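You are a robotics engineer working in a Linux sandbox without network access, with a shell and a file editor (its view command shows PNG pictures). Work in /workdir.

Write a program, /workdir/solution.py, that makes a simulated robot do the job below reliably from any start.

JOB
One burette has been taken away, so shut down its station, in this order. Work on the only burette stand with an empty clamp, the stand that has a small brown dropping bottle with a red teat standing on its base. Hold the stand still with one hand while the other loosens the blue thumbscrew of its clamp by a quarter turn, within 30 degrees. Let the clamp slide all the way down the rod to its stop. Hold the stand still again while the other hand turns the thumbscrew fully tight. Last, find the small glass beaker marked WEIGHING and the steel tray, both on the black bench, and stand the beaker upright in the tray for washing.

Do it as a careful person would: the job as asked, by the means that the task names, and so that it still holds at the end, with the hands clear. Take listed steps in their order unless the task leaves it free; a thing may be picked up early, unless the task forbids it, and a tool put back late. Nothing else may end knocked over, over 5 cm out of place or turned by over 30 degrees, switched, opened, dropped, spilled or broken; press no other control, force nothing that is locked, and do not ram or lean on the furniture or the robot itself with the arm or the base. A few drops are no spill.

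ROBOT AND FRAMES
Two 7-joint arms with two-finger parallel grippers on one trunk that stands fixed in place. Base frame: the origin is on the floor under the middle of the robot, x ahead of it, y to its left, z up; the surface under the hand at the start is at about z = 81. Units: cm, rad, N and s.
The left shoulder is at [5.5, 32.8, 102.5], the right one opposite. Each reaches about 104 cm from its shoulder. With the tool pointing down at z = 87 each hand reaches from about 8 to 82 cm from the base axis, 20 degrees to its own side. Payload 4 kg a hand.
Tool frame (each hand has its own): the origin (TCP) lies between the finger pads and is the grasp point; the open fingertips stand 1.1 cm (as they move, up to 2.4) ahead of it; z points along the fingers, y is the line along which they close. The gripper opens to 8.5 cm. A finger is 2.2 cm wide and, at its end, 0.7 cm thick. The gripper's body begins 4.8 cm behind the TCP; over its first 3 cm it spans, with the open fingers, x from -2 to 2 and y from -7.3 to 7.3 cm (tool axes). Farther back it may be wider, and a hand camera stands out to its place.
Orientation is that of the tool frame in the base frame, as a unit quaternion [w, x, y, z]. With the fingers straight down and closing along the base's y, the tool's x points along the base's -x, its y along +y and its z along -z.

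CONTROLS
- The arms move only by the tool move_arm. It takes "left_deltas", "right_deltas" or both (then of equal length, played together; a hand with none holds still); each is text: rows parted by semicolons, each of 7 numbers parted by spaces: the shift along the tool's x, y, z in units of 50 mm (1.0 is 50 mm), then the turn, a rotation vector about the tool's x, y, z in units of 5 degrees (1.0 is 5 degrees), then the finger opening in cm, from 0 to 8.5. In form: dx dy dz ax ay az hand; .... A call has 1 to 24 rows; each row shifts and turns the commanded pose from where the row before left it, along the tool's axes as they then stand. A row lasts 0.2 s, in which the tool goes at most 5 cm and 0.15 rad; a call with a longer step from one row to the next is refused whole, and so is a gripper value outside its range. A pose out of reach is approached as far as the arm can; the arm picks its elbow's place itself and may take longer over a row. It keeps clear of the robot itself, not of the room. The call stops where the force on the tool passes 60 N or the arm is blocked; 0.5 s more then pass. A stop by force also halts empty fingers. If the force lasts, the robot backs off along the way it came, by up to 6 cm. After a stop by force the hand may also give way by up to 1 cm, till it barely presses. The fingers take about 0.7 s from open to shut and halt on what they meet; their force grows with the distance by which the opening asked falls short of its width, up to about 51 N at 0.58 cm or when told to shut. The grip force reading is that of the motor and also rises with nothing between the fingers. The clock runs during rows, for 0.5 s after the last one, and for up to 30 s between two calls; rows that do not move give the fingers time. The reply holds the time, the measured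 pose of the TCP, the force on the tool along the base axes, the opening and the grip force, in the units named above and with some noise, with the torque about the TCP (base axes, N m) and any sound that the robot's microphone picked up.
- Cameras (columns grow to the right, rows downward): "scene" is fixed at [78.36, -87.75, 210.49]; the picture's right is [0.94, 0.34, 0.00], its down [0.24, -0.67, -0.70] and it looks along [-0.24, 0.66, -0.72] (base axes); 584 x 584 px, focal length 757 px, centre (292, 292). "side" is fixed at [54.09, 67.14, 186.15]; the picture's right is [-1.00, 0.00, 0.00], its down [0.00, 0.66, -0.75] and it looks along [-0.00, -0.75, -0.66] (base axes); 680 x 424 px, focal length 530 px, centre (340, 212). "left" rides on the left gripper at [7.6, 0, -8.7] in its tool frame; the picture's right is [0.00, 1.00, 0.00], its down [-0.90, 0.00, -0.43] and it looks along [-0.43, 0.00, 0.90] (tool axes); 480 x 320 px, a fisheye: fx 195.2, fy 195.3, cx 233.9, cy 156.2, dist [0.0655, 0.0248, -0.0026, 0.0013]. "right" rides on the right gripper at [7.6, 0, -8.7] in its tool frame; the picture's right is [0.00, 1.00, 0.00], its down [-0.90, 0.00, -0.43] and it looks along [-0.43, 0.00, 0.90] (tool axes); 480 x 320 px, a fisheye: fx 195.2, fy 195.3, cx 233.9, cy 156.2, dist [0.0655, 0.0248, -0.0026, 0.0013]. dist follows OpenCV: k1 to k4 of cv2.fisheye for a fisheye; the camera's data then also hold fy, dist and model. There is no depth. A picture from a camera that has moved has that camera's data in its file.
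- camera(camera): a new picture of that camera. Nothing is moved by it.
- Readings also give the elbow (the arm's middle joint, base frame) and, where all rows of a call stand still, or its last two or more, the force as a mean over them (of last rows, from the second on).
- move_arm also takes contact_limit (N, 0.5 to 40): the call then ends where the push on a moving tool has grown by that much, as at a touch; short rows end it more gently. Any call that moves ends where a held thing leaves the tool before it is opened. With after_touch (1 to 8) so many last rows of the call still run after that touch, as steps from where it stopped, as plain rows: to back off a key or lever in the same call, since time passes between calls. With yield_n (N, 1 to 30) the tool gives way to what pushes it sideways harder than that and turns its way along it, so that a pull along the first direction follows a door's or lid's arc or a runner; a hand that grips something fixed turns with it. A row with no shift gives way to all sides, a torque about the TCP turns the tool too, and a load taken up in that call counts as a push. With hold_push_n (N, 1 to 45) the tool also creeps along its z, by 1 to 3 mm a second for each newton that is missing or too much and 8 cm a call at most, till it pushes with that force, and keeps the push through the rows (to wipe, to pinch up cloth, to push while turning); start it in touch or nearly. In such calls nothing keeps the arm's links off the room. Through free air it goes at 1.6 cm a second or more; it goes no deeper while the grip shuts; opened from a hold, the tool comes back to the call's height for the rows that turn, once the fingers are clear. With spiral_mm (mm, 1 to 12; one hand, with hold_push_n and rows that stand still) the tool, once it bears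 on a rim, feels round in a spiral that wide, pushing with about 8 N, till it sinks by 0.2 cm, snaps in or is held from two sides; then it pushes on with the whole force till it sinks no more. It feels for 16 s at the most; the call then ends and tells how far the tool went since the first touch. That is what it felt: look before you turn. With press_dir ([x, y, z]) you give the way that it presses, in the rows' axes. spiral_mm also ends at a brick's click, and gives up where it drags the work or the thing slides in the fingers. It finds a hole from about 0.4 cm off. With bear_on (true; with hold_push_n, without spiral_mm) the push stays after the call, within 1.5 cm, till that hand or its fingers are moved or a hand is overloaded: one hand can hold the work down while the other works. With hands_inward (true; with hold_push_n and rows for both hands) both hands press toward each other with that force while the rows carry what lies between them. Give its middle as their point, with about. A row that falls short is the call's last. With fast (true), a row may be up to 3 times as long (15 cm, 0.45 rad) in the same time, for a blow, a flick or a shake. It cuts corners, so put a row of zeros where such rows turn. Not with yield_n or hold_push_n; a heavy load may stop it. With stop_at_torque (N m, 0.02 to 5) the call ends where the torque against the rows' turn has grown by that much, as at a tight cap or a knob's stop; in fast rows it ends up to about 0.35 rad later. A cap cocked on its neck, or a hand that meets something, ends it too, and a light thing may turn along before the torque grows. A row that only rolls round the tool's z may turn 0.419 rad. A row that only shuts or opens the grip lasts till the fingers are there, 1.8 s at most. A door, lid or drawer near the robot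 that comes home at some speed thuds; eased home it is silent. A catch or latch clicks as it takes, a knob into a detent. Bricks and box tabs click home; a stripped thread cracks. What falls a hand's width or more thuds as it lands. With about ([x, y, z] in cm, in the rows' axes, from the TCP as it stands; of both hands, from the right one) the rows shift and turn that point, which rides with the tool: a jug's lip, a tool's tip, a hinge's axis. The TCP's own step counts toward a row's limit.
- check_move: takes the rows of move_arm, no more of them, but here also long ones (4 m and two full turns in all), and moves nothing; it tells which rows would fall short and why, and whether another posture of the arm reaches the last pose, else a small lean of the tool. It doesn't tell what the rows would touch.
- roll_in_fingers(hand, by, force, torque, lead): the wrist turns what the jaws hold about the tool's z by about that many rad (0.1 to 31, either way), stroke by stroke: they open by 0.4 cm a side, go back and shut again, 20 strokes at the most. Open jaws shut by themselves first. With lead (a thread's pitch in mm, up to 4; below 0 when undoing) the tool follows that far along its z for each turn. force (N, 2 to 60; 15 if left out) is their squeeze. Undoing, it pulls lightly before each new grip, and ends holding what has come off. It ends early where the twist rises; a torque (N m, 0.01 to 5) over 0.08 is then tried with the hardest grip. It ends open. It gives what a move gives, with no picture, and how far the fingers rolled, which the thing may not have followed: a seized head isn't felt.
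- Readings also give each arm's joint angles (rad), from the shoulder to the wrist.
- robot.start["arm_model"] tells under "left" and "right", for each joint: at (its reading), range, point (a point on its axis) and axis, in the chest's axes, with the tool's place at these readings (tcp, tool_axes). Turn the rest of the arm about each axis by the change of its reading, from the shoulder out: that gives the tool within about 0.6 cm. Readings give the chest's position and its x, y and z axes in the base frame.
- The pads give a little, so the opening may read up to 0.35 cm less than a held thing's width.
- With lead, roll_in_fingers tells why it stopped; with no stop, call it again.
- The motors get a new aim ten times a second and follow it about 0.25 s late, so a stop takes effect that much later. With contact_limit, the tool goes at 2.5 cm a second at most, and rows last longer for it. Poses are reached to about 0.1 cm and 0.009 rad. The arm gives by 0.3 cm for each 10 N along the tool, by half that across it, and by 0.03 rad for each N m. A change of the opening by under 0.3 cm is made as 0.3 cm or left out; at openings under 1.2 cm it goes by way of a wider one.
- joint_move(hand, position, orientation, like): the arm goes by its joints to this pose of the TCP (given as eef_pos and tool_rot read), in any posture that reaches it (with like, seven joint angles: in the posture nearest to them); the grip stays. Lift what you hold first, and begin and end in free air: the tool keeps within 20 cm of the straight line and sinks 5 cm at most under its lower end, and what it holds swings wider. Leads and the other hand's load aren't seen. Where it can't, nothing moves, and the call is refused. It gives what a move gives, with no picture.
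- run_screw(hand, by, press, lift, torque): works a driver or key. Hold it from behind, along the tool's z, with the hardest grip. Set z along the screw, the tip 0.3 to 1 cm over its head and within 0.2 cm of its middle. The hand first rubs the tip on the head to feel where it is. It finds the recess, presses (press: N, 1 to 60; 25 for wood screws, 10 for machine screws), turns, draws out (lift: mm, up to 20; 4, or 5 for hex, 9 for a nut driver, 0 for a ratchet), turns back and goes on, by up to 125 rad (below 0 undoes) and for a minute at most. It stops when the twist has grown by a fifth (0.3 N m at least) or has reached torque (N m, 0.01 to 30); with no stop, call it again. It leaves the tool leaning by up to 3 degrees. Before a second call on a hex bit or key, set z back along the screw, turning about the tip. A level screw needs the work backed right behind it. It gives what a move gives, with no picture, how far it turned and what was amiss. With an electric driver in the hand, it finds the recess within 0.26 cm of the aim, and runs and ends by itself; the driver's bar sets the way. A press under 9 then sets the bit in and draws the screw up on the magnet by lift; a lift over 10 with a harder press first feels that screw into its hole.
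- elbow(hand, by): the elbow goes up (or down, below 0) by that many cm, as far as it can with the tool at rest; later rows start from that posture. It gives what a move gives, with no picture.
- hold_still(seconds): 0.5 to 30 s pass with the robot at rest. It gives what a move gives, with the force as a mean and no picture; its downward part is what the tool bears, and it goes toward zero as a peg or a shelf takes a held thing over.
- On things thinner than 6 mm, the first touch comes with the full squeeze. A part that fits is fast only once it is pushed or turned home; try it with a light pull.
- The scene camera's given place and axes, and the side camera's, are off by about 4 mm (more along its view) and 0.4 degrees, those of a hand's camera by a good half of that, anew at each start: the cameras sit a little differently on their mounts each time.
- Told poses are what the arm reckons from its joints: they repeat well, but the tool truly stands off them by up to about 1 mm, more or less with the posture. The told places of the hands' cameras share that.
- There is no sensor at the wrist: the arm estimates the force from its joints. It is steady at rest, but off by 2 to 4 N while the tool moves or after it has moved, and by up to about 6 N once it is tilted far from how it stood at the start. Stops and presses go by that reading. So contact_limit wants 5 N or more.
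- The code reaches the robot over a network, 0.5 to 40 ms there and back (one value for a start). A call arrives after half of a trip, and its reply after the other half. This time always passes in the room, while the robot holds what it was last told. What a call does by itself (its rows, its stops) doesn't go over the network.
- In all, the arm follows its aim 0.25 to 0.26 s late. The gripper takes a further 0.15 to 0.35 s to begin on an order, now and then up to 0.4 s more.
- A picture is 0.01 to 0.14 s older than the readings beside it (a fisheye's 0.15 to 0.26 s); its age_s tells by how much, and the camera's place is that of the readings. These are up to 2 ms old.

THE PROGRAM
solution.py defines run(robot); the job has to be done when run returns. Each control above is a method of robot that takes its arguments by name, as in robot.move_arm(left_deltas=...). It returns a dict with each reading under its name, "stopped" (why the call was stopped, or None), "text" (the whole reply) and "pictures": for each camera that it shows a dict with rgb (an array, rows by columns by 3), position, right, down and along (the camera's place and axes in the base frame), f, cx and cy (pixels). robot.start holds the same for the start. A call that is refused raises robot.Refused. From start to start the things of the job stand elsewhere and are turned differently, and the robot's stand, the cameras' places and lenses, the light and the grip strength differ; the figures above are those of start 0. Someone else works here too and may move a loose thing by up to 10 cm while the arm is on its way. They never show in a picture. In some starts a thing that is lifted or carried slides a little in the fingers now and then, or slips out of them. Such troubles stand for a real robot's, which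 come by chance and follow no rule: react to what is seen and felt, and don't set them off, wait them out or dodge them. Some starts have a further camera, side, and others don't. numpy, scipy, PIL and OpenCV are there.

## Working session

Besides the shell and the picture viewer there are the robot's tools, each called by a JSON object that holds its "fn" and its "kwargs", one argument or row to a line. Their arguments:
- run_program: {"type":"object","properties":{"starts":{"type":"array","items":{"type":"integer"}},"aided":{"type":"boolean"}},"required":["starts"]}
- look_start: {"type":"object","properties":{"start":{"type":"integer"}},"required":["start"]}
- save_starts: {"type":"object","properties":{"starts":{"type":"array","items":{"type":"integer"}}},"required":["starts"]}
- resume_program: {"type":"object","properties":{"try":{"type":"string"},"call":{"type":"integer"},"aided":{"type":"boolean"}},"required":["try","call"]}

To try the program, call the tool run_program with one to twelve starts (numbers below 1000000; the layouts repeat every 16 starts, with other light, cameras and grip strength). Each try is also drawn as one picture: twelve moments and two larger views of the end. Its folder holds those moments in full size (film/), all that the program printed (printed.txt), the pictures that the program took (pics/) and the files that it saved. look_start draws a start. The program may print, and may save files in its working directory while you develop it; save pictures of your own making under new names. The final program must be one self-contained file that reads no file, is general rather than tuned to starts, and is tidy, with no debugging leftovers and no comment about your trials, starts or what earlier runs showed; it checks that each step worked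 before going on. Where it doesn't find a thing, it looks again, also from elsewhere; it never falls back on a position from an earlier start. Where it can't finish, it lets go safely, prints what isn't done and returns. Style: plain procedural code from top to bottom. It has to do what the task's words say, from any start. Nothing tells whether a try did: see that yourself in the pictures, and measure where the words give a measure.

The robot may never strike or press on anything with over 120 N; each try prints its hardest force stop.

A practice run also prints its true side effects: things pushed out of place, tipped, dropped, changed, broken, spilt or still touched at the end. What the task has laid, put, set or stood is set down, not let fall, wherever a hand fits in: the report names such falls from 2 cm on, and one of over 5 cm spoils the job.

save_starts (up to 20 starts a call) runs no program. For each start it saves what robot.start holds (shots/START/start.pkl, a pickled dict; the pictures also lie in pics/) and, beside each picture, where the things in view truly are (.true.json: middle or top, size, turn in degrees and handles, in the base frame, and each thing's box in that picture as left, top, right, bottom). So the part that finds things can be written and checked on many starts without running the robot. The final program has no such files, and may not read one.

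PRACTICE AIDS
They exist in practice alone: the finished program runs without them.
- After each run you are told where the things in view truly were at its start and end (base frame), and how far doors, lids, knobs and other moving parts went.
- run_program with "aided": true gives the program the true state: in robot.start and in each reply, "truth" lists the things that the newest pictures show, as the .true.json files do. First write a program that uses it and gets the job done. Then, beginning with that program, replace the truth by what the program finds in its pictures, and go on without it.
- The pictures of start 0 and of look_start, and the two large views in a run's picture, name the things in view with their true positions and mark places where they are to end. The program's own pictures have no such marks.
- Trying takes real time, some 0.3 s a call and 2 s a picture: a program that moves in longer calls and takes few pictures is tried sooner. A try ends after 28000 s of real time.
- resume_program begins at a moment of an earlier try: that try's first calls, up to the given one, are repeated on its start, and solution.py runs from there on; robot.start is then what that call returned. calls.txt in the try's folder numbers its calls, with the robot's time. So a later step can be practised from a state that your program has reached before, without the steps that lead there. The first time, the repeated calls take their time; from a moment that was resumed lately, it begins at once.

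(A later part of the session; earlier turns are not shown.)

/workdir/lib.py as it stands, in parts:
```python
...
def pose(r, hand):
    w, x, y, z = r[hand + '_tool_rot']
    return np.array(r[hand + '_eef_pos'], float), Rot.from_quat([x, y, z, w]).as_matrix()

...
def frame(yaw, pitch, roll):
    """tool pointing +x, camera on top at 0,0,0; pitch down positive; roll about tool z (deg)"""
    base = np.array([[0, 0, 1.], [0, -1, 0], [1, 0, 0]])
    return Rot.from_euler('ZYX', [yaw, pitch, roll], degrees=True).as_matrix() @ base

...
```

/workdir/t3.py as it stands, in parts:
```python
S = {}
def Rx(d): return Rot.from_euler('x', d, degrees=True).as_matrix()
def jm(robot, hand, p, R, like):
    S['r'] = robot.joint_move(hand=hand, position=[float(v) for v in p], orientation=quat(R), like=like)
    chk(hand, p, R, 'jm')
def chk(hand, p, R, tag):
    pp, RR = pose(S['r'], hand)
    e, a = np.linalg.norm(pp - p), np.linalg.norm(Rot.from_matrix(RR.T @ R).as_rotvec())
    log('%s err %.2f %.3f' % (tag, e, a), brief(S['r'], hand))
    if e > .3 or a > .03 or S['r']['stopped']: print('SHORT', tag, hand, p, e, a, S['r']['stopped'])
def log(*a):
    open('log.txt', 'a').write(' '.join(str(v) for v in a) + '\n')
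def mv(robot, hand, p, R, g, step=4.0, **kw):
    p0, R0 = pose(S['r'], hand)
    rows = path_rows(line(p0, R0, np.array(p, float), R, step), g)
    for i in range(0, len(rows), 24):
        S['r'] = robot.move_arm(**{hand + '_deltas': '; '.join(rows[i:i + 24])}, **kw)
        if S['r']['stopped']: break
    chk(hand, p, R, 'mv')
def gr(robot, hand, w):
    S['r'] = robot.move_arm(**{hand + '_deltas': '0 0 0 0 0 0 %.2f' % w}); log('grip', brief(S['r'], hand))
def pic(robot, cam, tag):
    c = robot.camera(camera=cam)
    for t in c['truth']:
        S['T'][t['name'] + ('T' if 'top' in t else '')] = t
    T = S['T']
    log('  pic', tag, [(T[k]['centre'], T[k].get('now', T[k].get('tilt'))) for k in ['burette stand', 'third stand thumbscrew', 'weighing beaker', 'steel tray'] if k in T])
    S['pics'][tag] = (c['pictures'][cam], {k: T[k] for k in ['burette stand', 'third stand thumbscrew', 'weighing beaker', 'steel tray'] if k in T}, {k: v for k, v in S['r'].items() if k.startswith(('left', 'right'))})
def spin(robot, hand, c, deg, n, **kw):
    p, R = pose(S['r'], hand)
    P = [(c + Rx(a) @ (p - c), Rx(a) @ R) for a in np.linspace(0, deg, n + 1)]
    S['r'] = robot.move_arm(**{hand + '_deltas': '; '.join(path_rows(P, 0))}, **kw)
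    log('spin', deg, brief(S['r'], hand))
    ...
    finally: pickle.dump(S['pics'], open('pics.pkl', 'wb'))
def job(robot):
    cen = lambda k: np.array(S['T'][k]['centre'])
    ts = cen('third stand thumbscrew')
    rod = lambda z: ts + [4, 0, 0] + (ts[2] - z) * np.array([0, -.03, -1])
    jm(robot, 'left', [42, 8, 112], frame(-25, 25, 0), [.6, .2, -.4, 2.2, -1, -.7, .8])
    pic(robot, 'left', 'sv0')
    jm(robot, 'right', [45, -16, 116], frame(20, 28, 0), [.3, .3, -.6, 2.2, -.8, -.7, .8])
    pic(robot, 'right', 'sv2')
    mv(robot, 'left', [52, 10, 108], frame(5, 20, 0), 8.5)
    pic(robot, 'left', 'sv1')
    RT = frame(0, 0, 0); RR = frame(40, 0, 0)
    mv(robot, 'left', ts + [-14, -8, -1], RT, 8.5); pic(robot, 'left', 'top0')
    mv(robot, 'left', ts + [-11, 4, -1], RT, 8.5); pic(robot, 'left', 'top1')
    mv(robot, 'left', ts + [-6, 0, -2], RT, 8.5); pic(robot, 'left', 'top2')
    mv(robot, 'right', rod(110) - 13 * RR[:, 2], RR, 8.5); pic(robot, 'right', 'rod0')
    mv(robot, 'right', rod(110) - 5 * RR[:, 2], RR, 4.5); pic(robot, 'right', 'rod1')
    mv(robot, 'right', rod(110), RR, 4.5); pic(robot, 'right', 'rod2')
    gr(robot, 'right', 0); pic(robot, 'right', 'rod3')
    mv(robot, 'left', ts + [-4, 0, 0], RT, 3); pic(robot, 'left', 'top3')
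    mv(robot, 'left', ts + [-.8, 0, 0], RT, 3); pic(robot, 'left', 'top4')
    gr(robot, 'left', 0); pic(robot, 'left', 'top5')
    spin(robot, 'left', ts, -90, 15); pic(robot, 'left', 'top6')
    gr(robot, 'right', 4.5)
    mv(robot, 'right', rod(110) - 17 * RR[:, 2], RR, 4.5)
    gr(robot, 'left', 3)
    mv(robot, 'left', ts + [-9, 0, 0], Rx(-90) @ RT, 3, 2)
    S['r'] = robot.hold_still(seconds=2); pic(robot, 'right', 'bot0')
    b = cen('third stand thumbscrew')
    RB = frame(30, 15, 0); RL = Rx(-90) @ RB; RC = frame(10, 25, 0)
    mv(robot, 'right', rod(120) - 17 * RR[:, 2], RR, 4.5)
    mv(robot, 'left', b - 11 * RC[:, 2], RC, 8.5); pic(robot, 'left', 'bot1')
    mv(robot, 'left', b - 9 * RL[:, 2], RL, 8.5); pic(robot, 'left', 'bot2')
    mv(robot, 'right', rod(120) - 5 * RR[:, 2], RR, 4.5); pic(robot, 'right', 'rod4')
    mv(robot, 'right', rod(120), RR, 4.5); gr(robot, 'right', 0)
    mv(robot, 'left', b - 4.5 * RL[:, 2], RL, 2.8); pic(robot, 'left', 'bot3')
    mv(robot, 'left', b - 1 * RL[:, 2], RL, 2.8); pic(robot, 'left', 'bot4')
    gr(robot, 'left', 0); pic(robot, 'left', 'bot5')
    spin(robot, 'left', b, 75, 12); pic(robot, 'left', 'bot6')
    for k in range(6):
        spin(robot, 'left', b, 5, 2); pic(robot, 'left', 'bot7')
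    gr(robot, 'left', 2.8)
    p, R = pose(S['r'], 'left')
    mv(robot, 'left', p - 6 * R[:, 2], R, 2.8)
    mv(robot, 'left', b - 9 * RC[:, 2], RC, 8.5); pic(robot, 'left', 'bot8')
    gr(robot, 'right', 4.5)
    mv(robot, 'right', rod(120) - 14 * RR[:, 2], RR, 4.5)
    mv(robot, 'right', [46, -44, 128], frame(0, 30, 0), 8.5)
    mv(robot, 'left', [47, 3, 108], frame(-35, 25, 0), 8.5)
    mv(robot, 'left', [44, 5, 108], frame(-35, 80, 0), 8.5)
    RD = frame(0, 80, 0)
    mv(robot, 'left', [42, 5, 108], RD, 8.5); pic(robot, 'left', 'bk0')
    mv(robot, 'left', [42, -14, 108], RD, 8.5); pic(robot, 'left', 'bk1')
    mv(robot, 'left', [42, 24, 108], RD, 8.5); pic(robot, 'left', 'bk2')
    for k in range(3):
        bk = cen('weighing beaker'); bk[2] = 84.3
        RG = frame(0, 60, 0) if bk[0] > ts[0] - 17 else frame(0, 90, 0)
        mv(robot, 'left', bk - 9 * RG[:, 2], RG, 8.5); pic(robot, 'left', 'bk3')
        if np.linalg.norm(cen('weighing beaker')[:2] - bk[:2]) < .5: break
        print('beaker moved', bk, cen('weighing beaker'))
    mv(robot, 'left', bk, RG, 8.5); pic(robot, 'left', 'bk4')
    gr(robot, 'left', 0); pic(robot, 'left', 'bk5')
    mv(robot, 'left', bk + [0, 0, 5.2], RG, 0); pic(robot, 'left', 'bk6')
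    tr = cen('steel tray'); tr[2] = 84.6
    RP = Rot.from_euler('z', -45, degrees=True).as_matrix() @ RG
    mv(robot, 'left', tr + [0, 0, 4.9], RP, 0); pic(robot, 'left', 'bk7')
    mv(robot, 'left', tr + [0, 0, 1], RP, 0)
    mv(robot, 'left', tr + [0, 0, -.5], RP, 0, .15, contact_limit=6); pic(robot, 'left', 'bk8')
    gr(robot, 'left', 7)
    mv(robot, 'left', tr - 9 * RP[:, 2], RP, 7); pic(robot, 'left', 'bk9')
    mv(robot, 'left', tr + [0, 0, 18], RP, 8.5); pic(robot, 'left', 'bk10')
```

View /workdir/runs/007_start0/film.png

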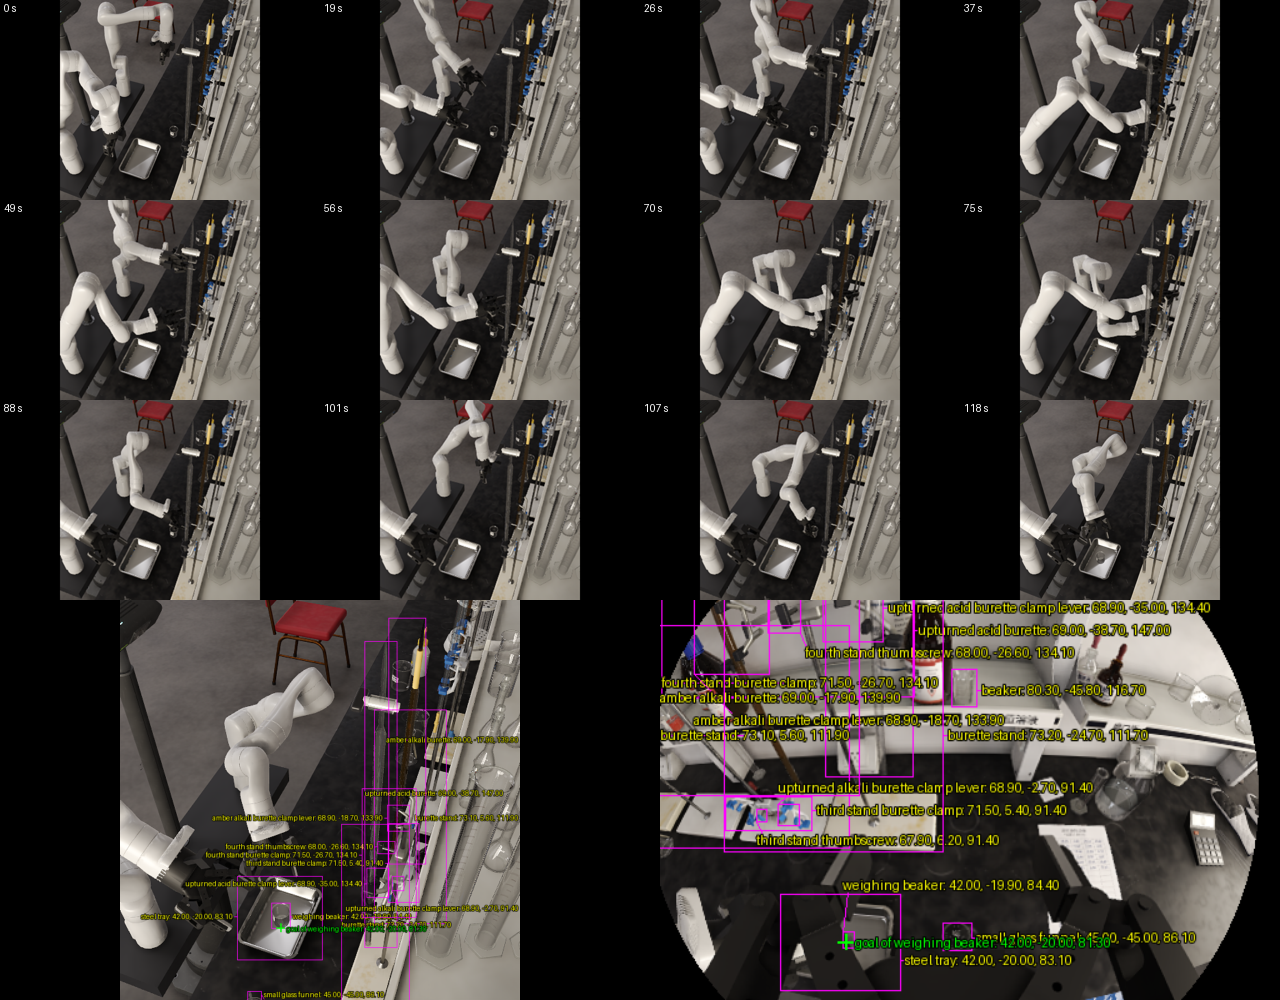

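```bash
cd /workdir
cat > pm.py <<'E'
import sys,pickle,numpy as np,cv2
# pm.py out run scale cols tags...
out,run,sc,cols=sys.argv[1],sys.argv[2],float(sys.argv[3]),int(sys.argv[4])
import glob
ims=[]
for t in sys.argv[5:]:
    r=run
    if '/' in t: r,t=t.split('/')
    P=pickle.load(open(glob.glob('runs/%s*/pics.pkl'%r)[0],'rb'))
    crop=None
    if ':' in t: t,c=t.split(':'); crop=[int(v) for v in c.split(',')]
    im=np.array(P[t][0]['rgb'])[:,:,::-1].copy()
    if crop: im=im[crop[1]:crop[3],crop[0]:crop[2]]
    im=cv2.resize(im,None,fx=sc,fy=sc,interpolation=cv2.INTER_CUBIC)
    cv2.putText(im,r+' '+t,(3,14),0,.5,(0,255,255),1)
    ims.append(im)
h=max(i.shape[0] for i in ims);w=max(i.shape[1] for i in ims)
M=np.zeros((h*((len(ims)+cols-1)//cols),w*cols,3),np.uint8)
for k,i in enumerate(ims): M[k//cols*h:k//cols*h+i.shape[0],k%cols*w:k%cols*w+i.shape[1]]=i
cv2.imwrite(out,M)
E
python3 pm.py v/a.png 007 1 3 sv0 sv1 sv2 top0 top1 top2 rod0 rod1 top3 top4 top5 top6
```

```text
(no output)
```

View /workdir/v/a.png

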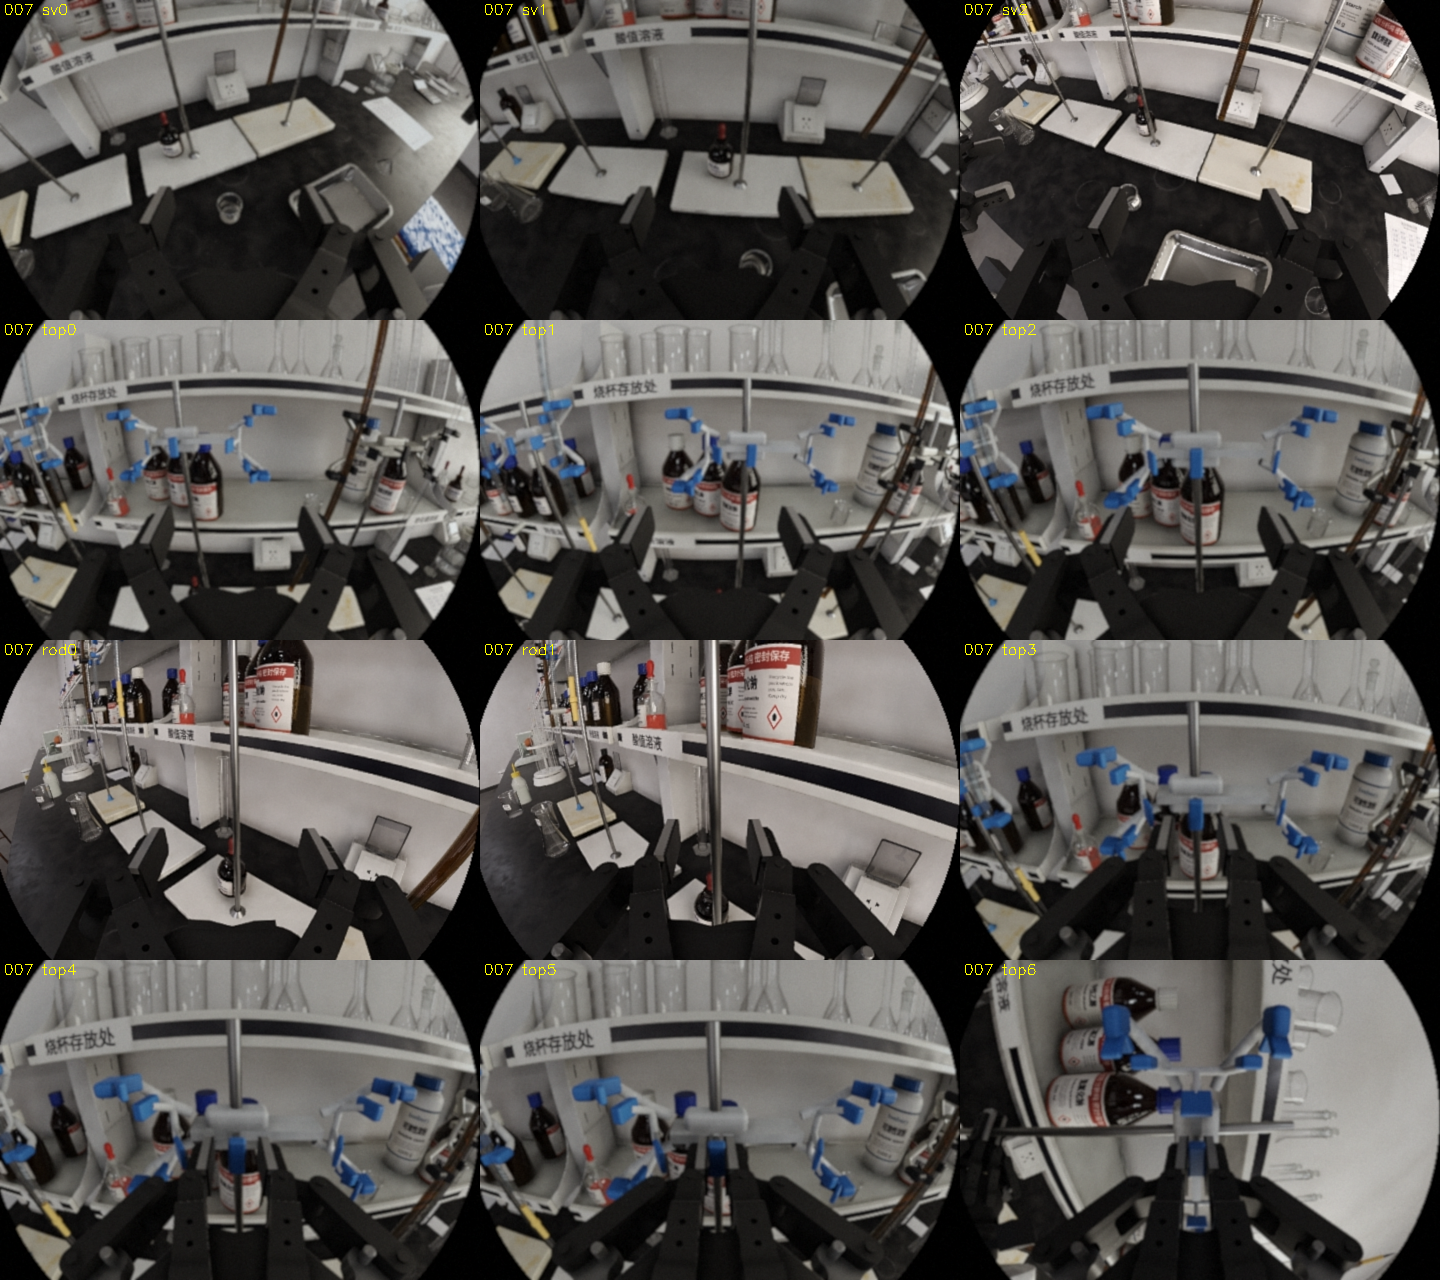

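```bash
cd /workdir; python3 pm.py v/a.png 007 1 3 bot0 bot1 bot2 bot3 bot4 bot8 bk0 bk1 bk2 bk3 bk4 bk5 bk7 bk9 bk10
```

```text
(no output)
```

View /workdir/v/a.png

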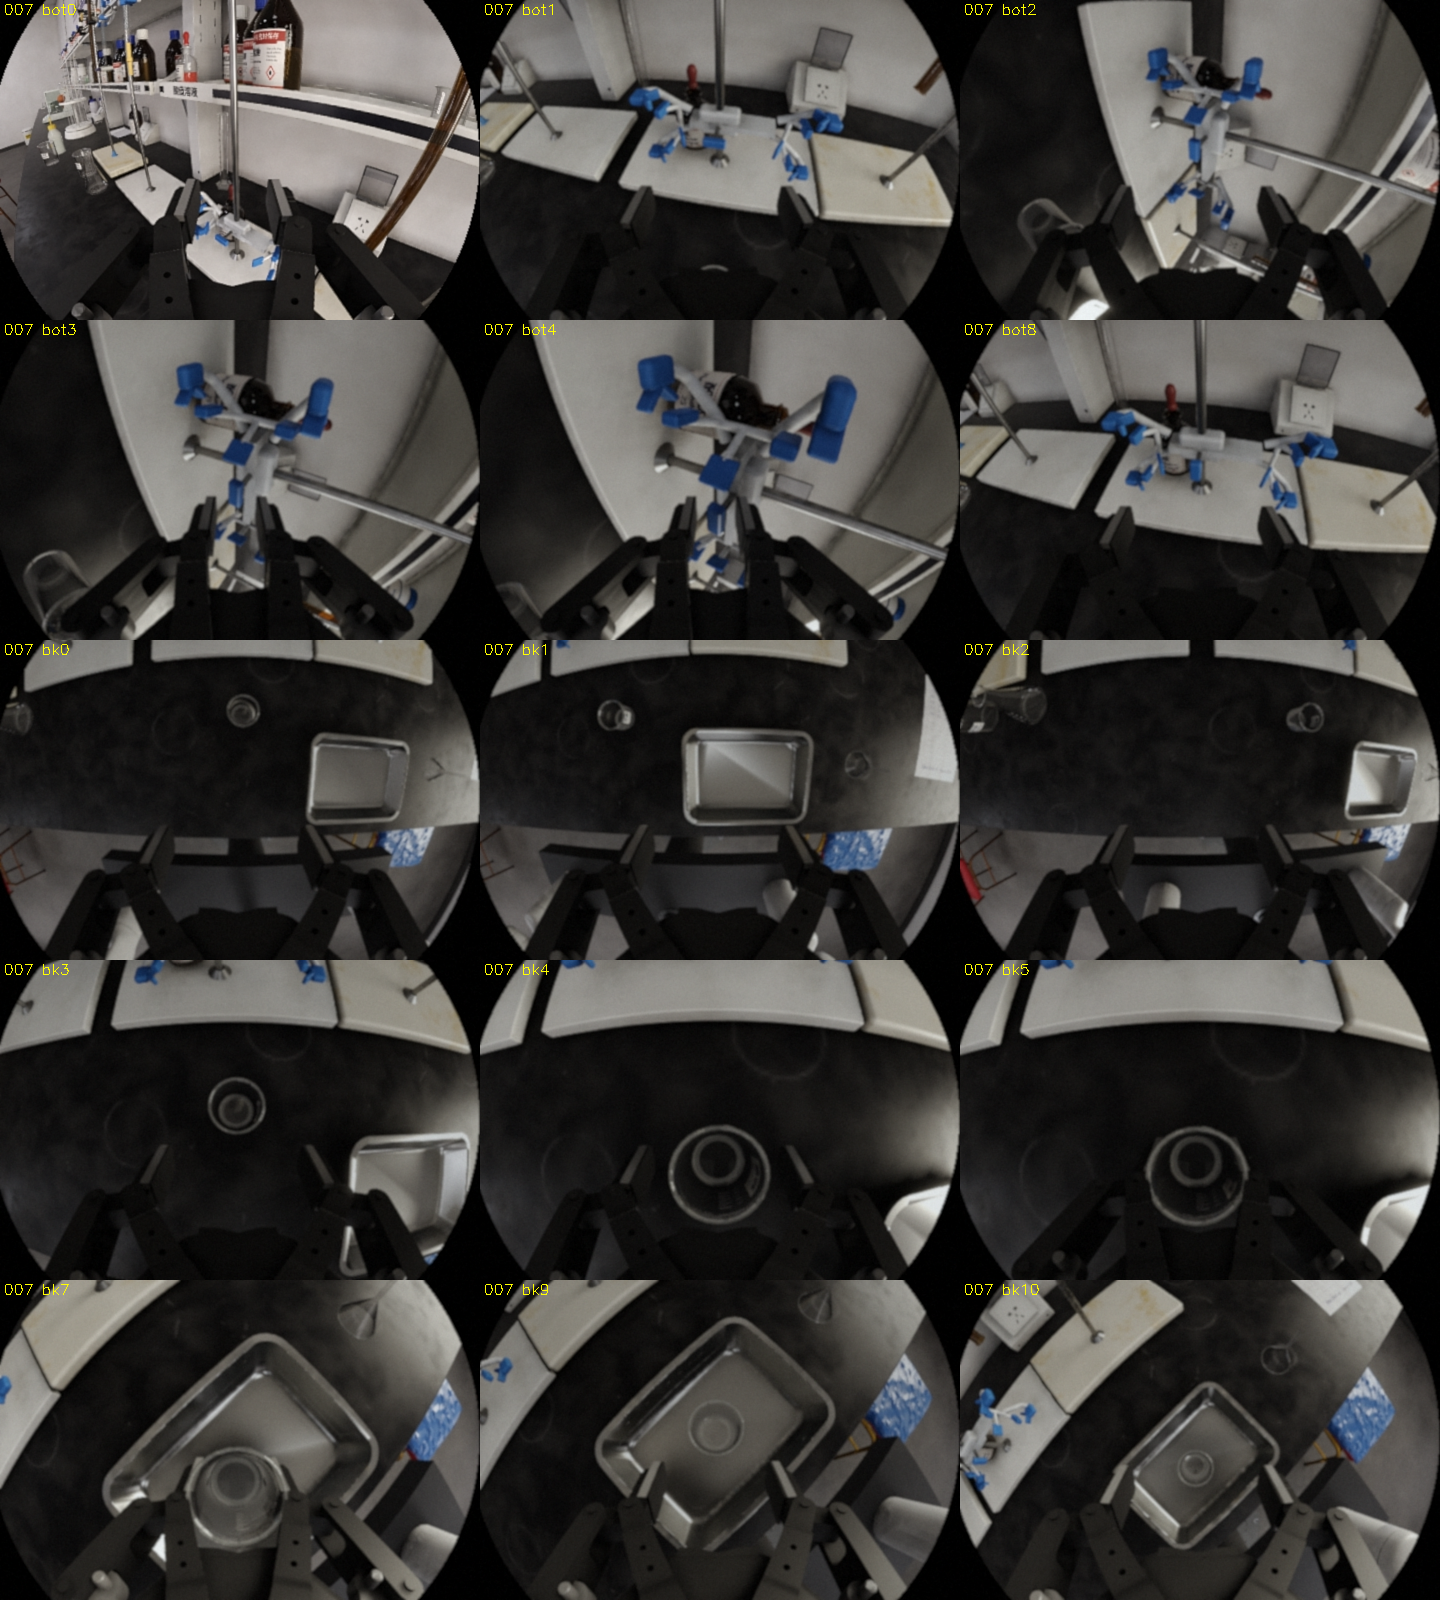

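```bash
cd /workdir; python3 - <<'E'
s=open('t3.py').read()
head=s[:s.index('def job(robot):')]
head=head.replace("""    for t in c['truth']:
        S['T'][t['name'] + ('T' if 'top' in t else '')] = t""","""    for t in c['truth']:
        if t['name'] == 'burette stand' and abs(t['centre'][1] - S['T']['third stand thumbscrew']['centre'][1]) > 10: continue
        S['T'][t['name'] + ('T' if 'top' in t else '')] = t""")
head=head.replace("    S['pics'][tag] =","    while tag in S['pics']: tag += '+'\n    S['pics'][tag] =")
job='''def job(robot):
    cen = lambda k: np.array(S['T'][k]['centre'])
    jm(robot, 'left', [42, 8, 112], frame(-25, 25, 0), [.6, .2, -.4, 2.2, -1, -.7, .8])
    pic(robot, 'left', 'sv0')
    jm(robot, 'right', [45, -16, 116], frame(20, 28, 0), [.3, .3, -.6, 2.2, -.8, -.7, .8])
    pic(robot, 'right', 'sv2')
    mv(robot, 'left', [50, 18, 110], frame(-5, 20, 0), 8.5)
    pic(robot, 'left', 'sv1')
    ts = cen('third stand thumbscrew')
    rod = lambda z: ts + [4, 0, 0] + (ts[2] - z) * np.array([0, -.03, -1])
    RT = frame(0, 0, 0); RR = frame(40, 0, 0)
    mv(robot, 'left', rod(130) + [-17, 6, 0], frame(-10, 0, 0), 8.5); pic(robot, 'left', 'top0')
    mv(robot, 'left', rod(130) + [-17, -7, 0], frame(5, 0, 0), 8.5); pic(robot, 'left', 'top1')
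    mv(robot, 'right', rod(110) - 13 * RR[:, 2], RR, 8.5); pic(robot, 'right', 'rod0')
    mv(robot, 'right', rod(110) - 4 * RR[:, 2], RR, 5); pic(robot, 'right', 'rod1')
    mv(robot, 'right', rod(110), RR, 5); pic(robot, 'right', 'rod2')
    gr(robot, 'right', 0)
    mv(robot, 'left', ts + [-6, 0, 0], Rx(-90) @ RT, 8.5); pic(robot, 'left', 'top2')
    mv(robot, 'left', ts + [-6, 0, -3], RT, 8.5); pic(robot, 'left', 'top3')
    mv(robot, 'left', ts + [-4, 0, 0], RT, 3); pic(robot, 'left', 'top4')
    mv(robot, 'left', ts + [-.8, 0, 0], RT, 3)
    gr(robot, 'left', 0)
    spin(robot, 'left', ts, -90, 15); pic(robot, 'left', 'top6')
    gr(robot, 'right', 5)
    mv(robot, 'right', rod(110) - 17 * RR[:, 2], RR, 5)
    gr(robot, 'left', 3)
    mv(robot, 'left', ts + [-9, 0, 0], Rx(-90) @ RT, 3, 2)
    RB = frame(30, 15, 0); RL = Rx(-90) @ RB; RC = frame(10, 25, 0)
    mv(robot, 'right', rod(120) - 17 * RR[:, 2], RR, 8.5); pic(robot, 'right', 'bot0')
    mv(robot, 'left', rod(106) + [-17, 4, 0], frame(-5, 20, 0), 8.5); pic(robot, 'left', 'mid0')
    mv(robot, 'left', rod(100) + [-16, -4, 0], RC, 8.5); pic(robot, 'left', 'mid1')
    b = cen('third stand thumbscrew')
    mv(robot, 'right', rod(120) - 4 * RR[:, 2], RR, 5); pic(robot, 'right', 'rod4')
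    mv(robot, 'right', rod(120), RR, 5); gr(robot, 'right', 0)
    mv(robot, 'left', b - 7 * RC[:, 2], RC, 8.5); pic(robot, 'left', 'bot1')
    mv(robot, 'left', b - 8 * RL[:, 2], RL, 8.5); pic(robot, 'left', 'bot2')
    mv(robot, 'left', b - 4.5 * RL[:, 2], RL, 2.8); pic(robot, 'left', 'bot3')
    mv(robot, 'left', b - 1 * RL[:, 2], RL, 2.8)
    gr(robot, 'left', 0)
    spin(robot, 'left', b, 70, 12)
    spin(robot, 'left', b, 45, 20, stop_at_torque=.6); log(S['r']['text']); pic(robot, 'left', 'bot7')
    gr(robot, 'left', 2.8)
    p, R = pose(S['r'], 'left')
    mv(robot, 'left', p - 6 * R[:, 2], R, 2.8)
    mv(robot, 'left', b - 7 * RC[:, 2], RC, 8.5); pic(robot, 'left', 'bot8')
    gr(robot, 'right', 5)
    mv(robot, 'right', rod(120) - 14 * RR[:, 2], RR, 5)
    mv(robot, 'right', [46, -44, 128], frame(0, 30, 0), 8.5)
    mv(robot, 'left', [47, 3, 108], frame(-35, 25, 0), 8.5)
    mv(robot, 'left', [44, 5, 108], frame(-35, 80, 0), 8.5)
    RD = frame(0, 80, 0)
    mv(robot, 'left', [42, -14, 108], RD, 8.5); pic(robot, 'left', 'bk1')
    mv(robot, 'left', [42, 5, 108], RD, 8.5); pic(robot, 'left', 'bk0')
    mv(robot, 'left', [42, 24, 108], RD, 8.5); pic(robot, 'left', 'bk2')
    for k in range(3):
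        bk = cen('weighing beaker'); bk[2] = 84.3
        RG = frame(0, 60, 0) if bk[0] > ts[0] - 17 else frame(0, 90, 0)
        mv(robot, 'left', bk - 12 * RG[:, 2] + [0, 6, 0], RG, 8.5); pic(robot, 'left', 'bk3')
        mv(robot, 'left', bk - 7 * RG[:, 2], RG, 8.5); pic(robot, 'left', 'bk4')
        if np.linalg.norm(cen('weighing beaker')[:2] - bk[:2]) < .5: break
        print('beaker moved', bk, cen('weighing beaker'))
    mv(robot, 'left', bk, RG, 8.5)
    gr(robot, 'left', 0); pic(robot, 'left', 'bk5')
    mv(robot, 'left', bk + [0, 0, 5.2], RG, 0); pic(robot, 'left', 'bk6')
    tr = cen('steel tray'); tr[2] = 84.6
    RP = Rot.from_euler('z', -45, degrees=True).as_matrix() @ RG
    mv(robot, 'left', tr + [0, 0, 4.9], RP, 0); pic(robot, 'left', 'bk7')
    if S['r']['left_grip_width'] < 3:
        print('LOST', S['r']['text'])
        p, R = pose(S['r'], 'left')
        mv(robot, 'left', p + [0, 0, 15], R, 8.5); pic(robot, 'left', 'lost0')
        mv(robot, 'left', [42, 5, 108], RD, 8.5); pic(robot, 'left', 'lost1')
        return
    mv(robot, 'left', tr + [0, 0, 1], RP, 0)
    mv(robot, 'left', tr + [0, 0, -.5], RP, 0, .15, contact_limit=6); pic(robot, 'left', 'bk8')
    gr(robot, 'left', 7)
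    mv(robot, 'left', tr - 9 * RP[:, 2], RP, 7); pic(robot, 'left', 'bk9')
    mv(robot, 'left', tr + [0, 0, 18], RP, 8.5); pic(robot, 'left', 'bk10')
'''
head=head.replace("if e > .3 or a > .03 or S['r']['stopped']: print('SHORT', tag, hand, p, e, a, S['r']['stopped'])","if (e > .3 or a > .03 or S['r']['stopped']) and 'push' not in str(S['r']['stopped']): print('SHORT', tag, hand, p.round(1), round(e, 2), round(a, 3), str(S['r']['stopped'])[:150])")
head=head.replace("def chk(hand, p, R, tag):\n","def chk(hand, p, R, tag):\n    p = np.array(p, float)\n")
open('t5.py','w').write(head+job)
E
cat lib.py t5.py > solution.py
```

```text
(no output)
```

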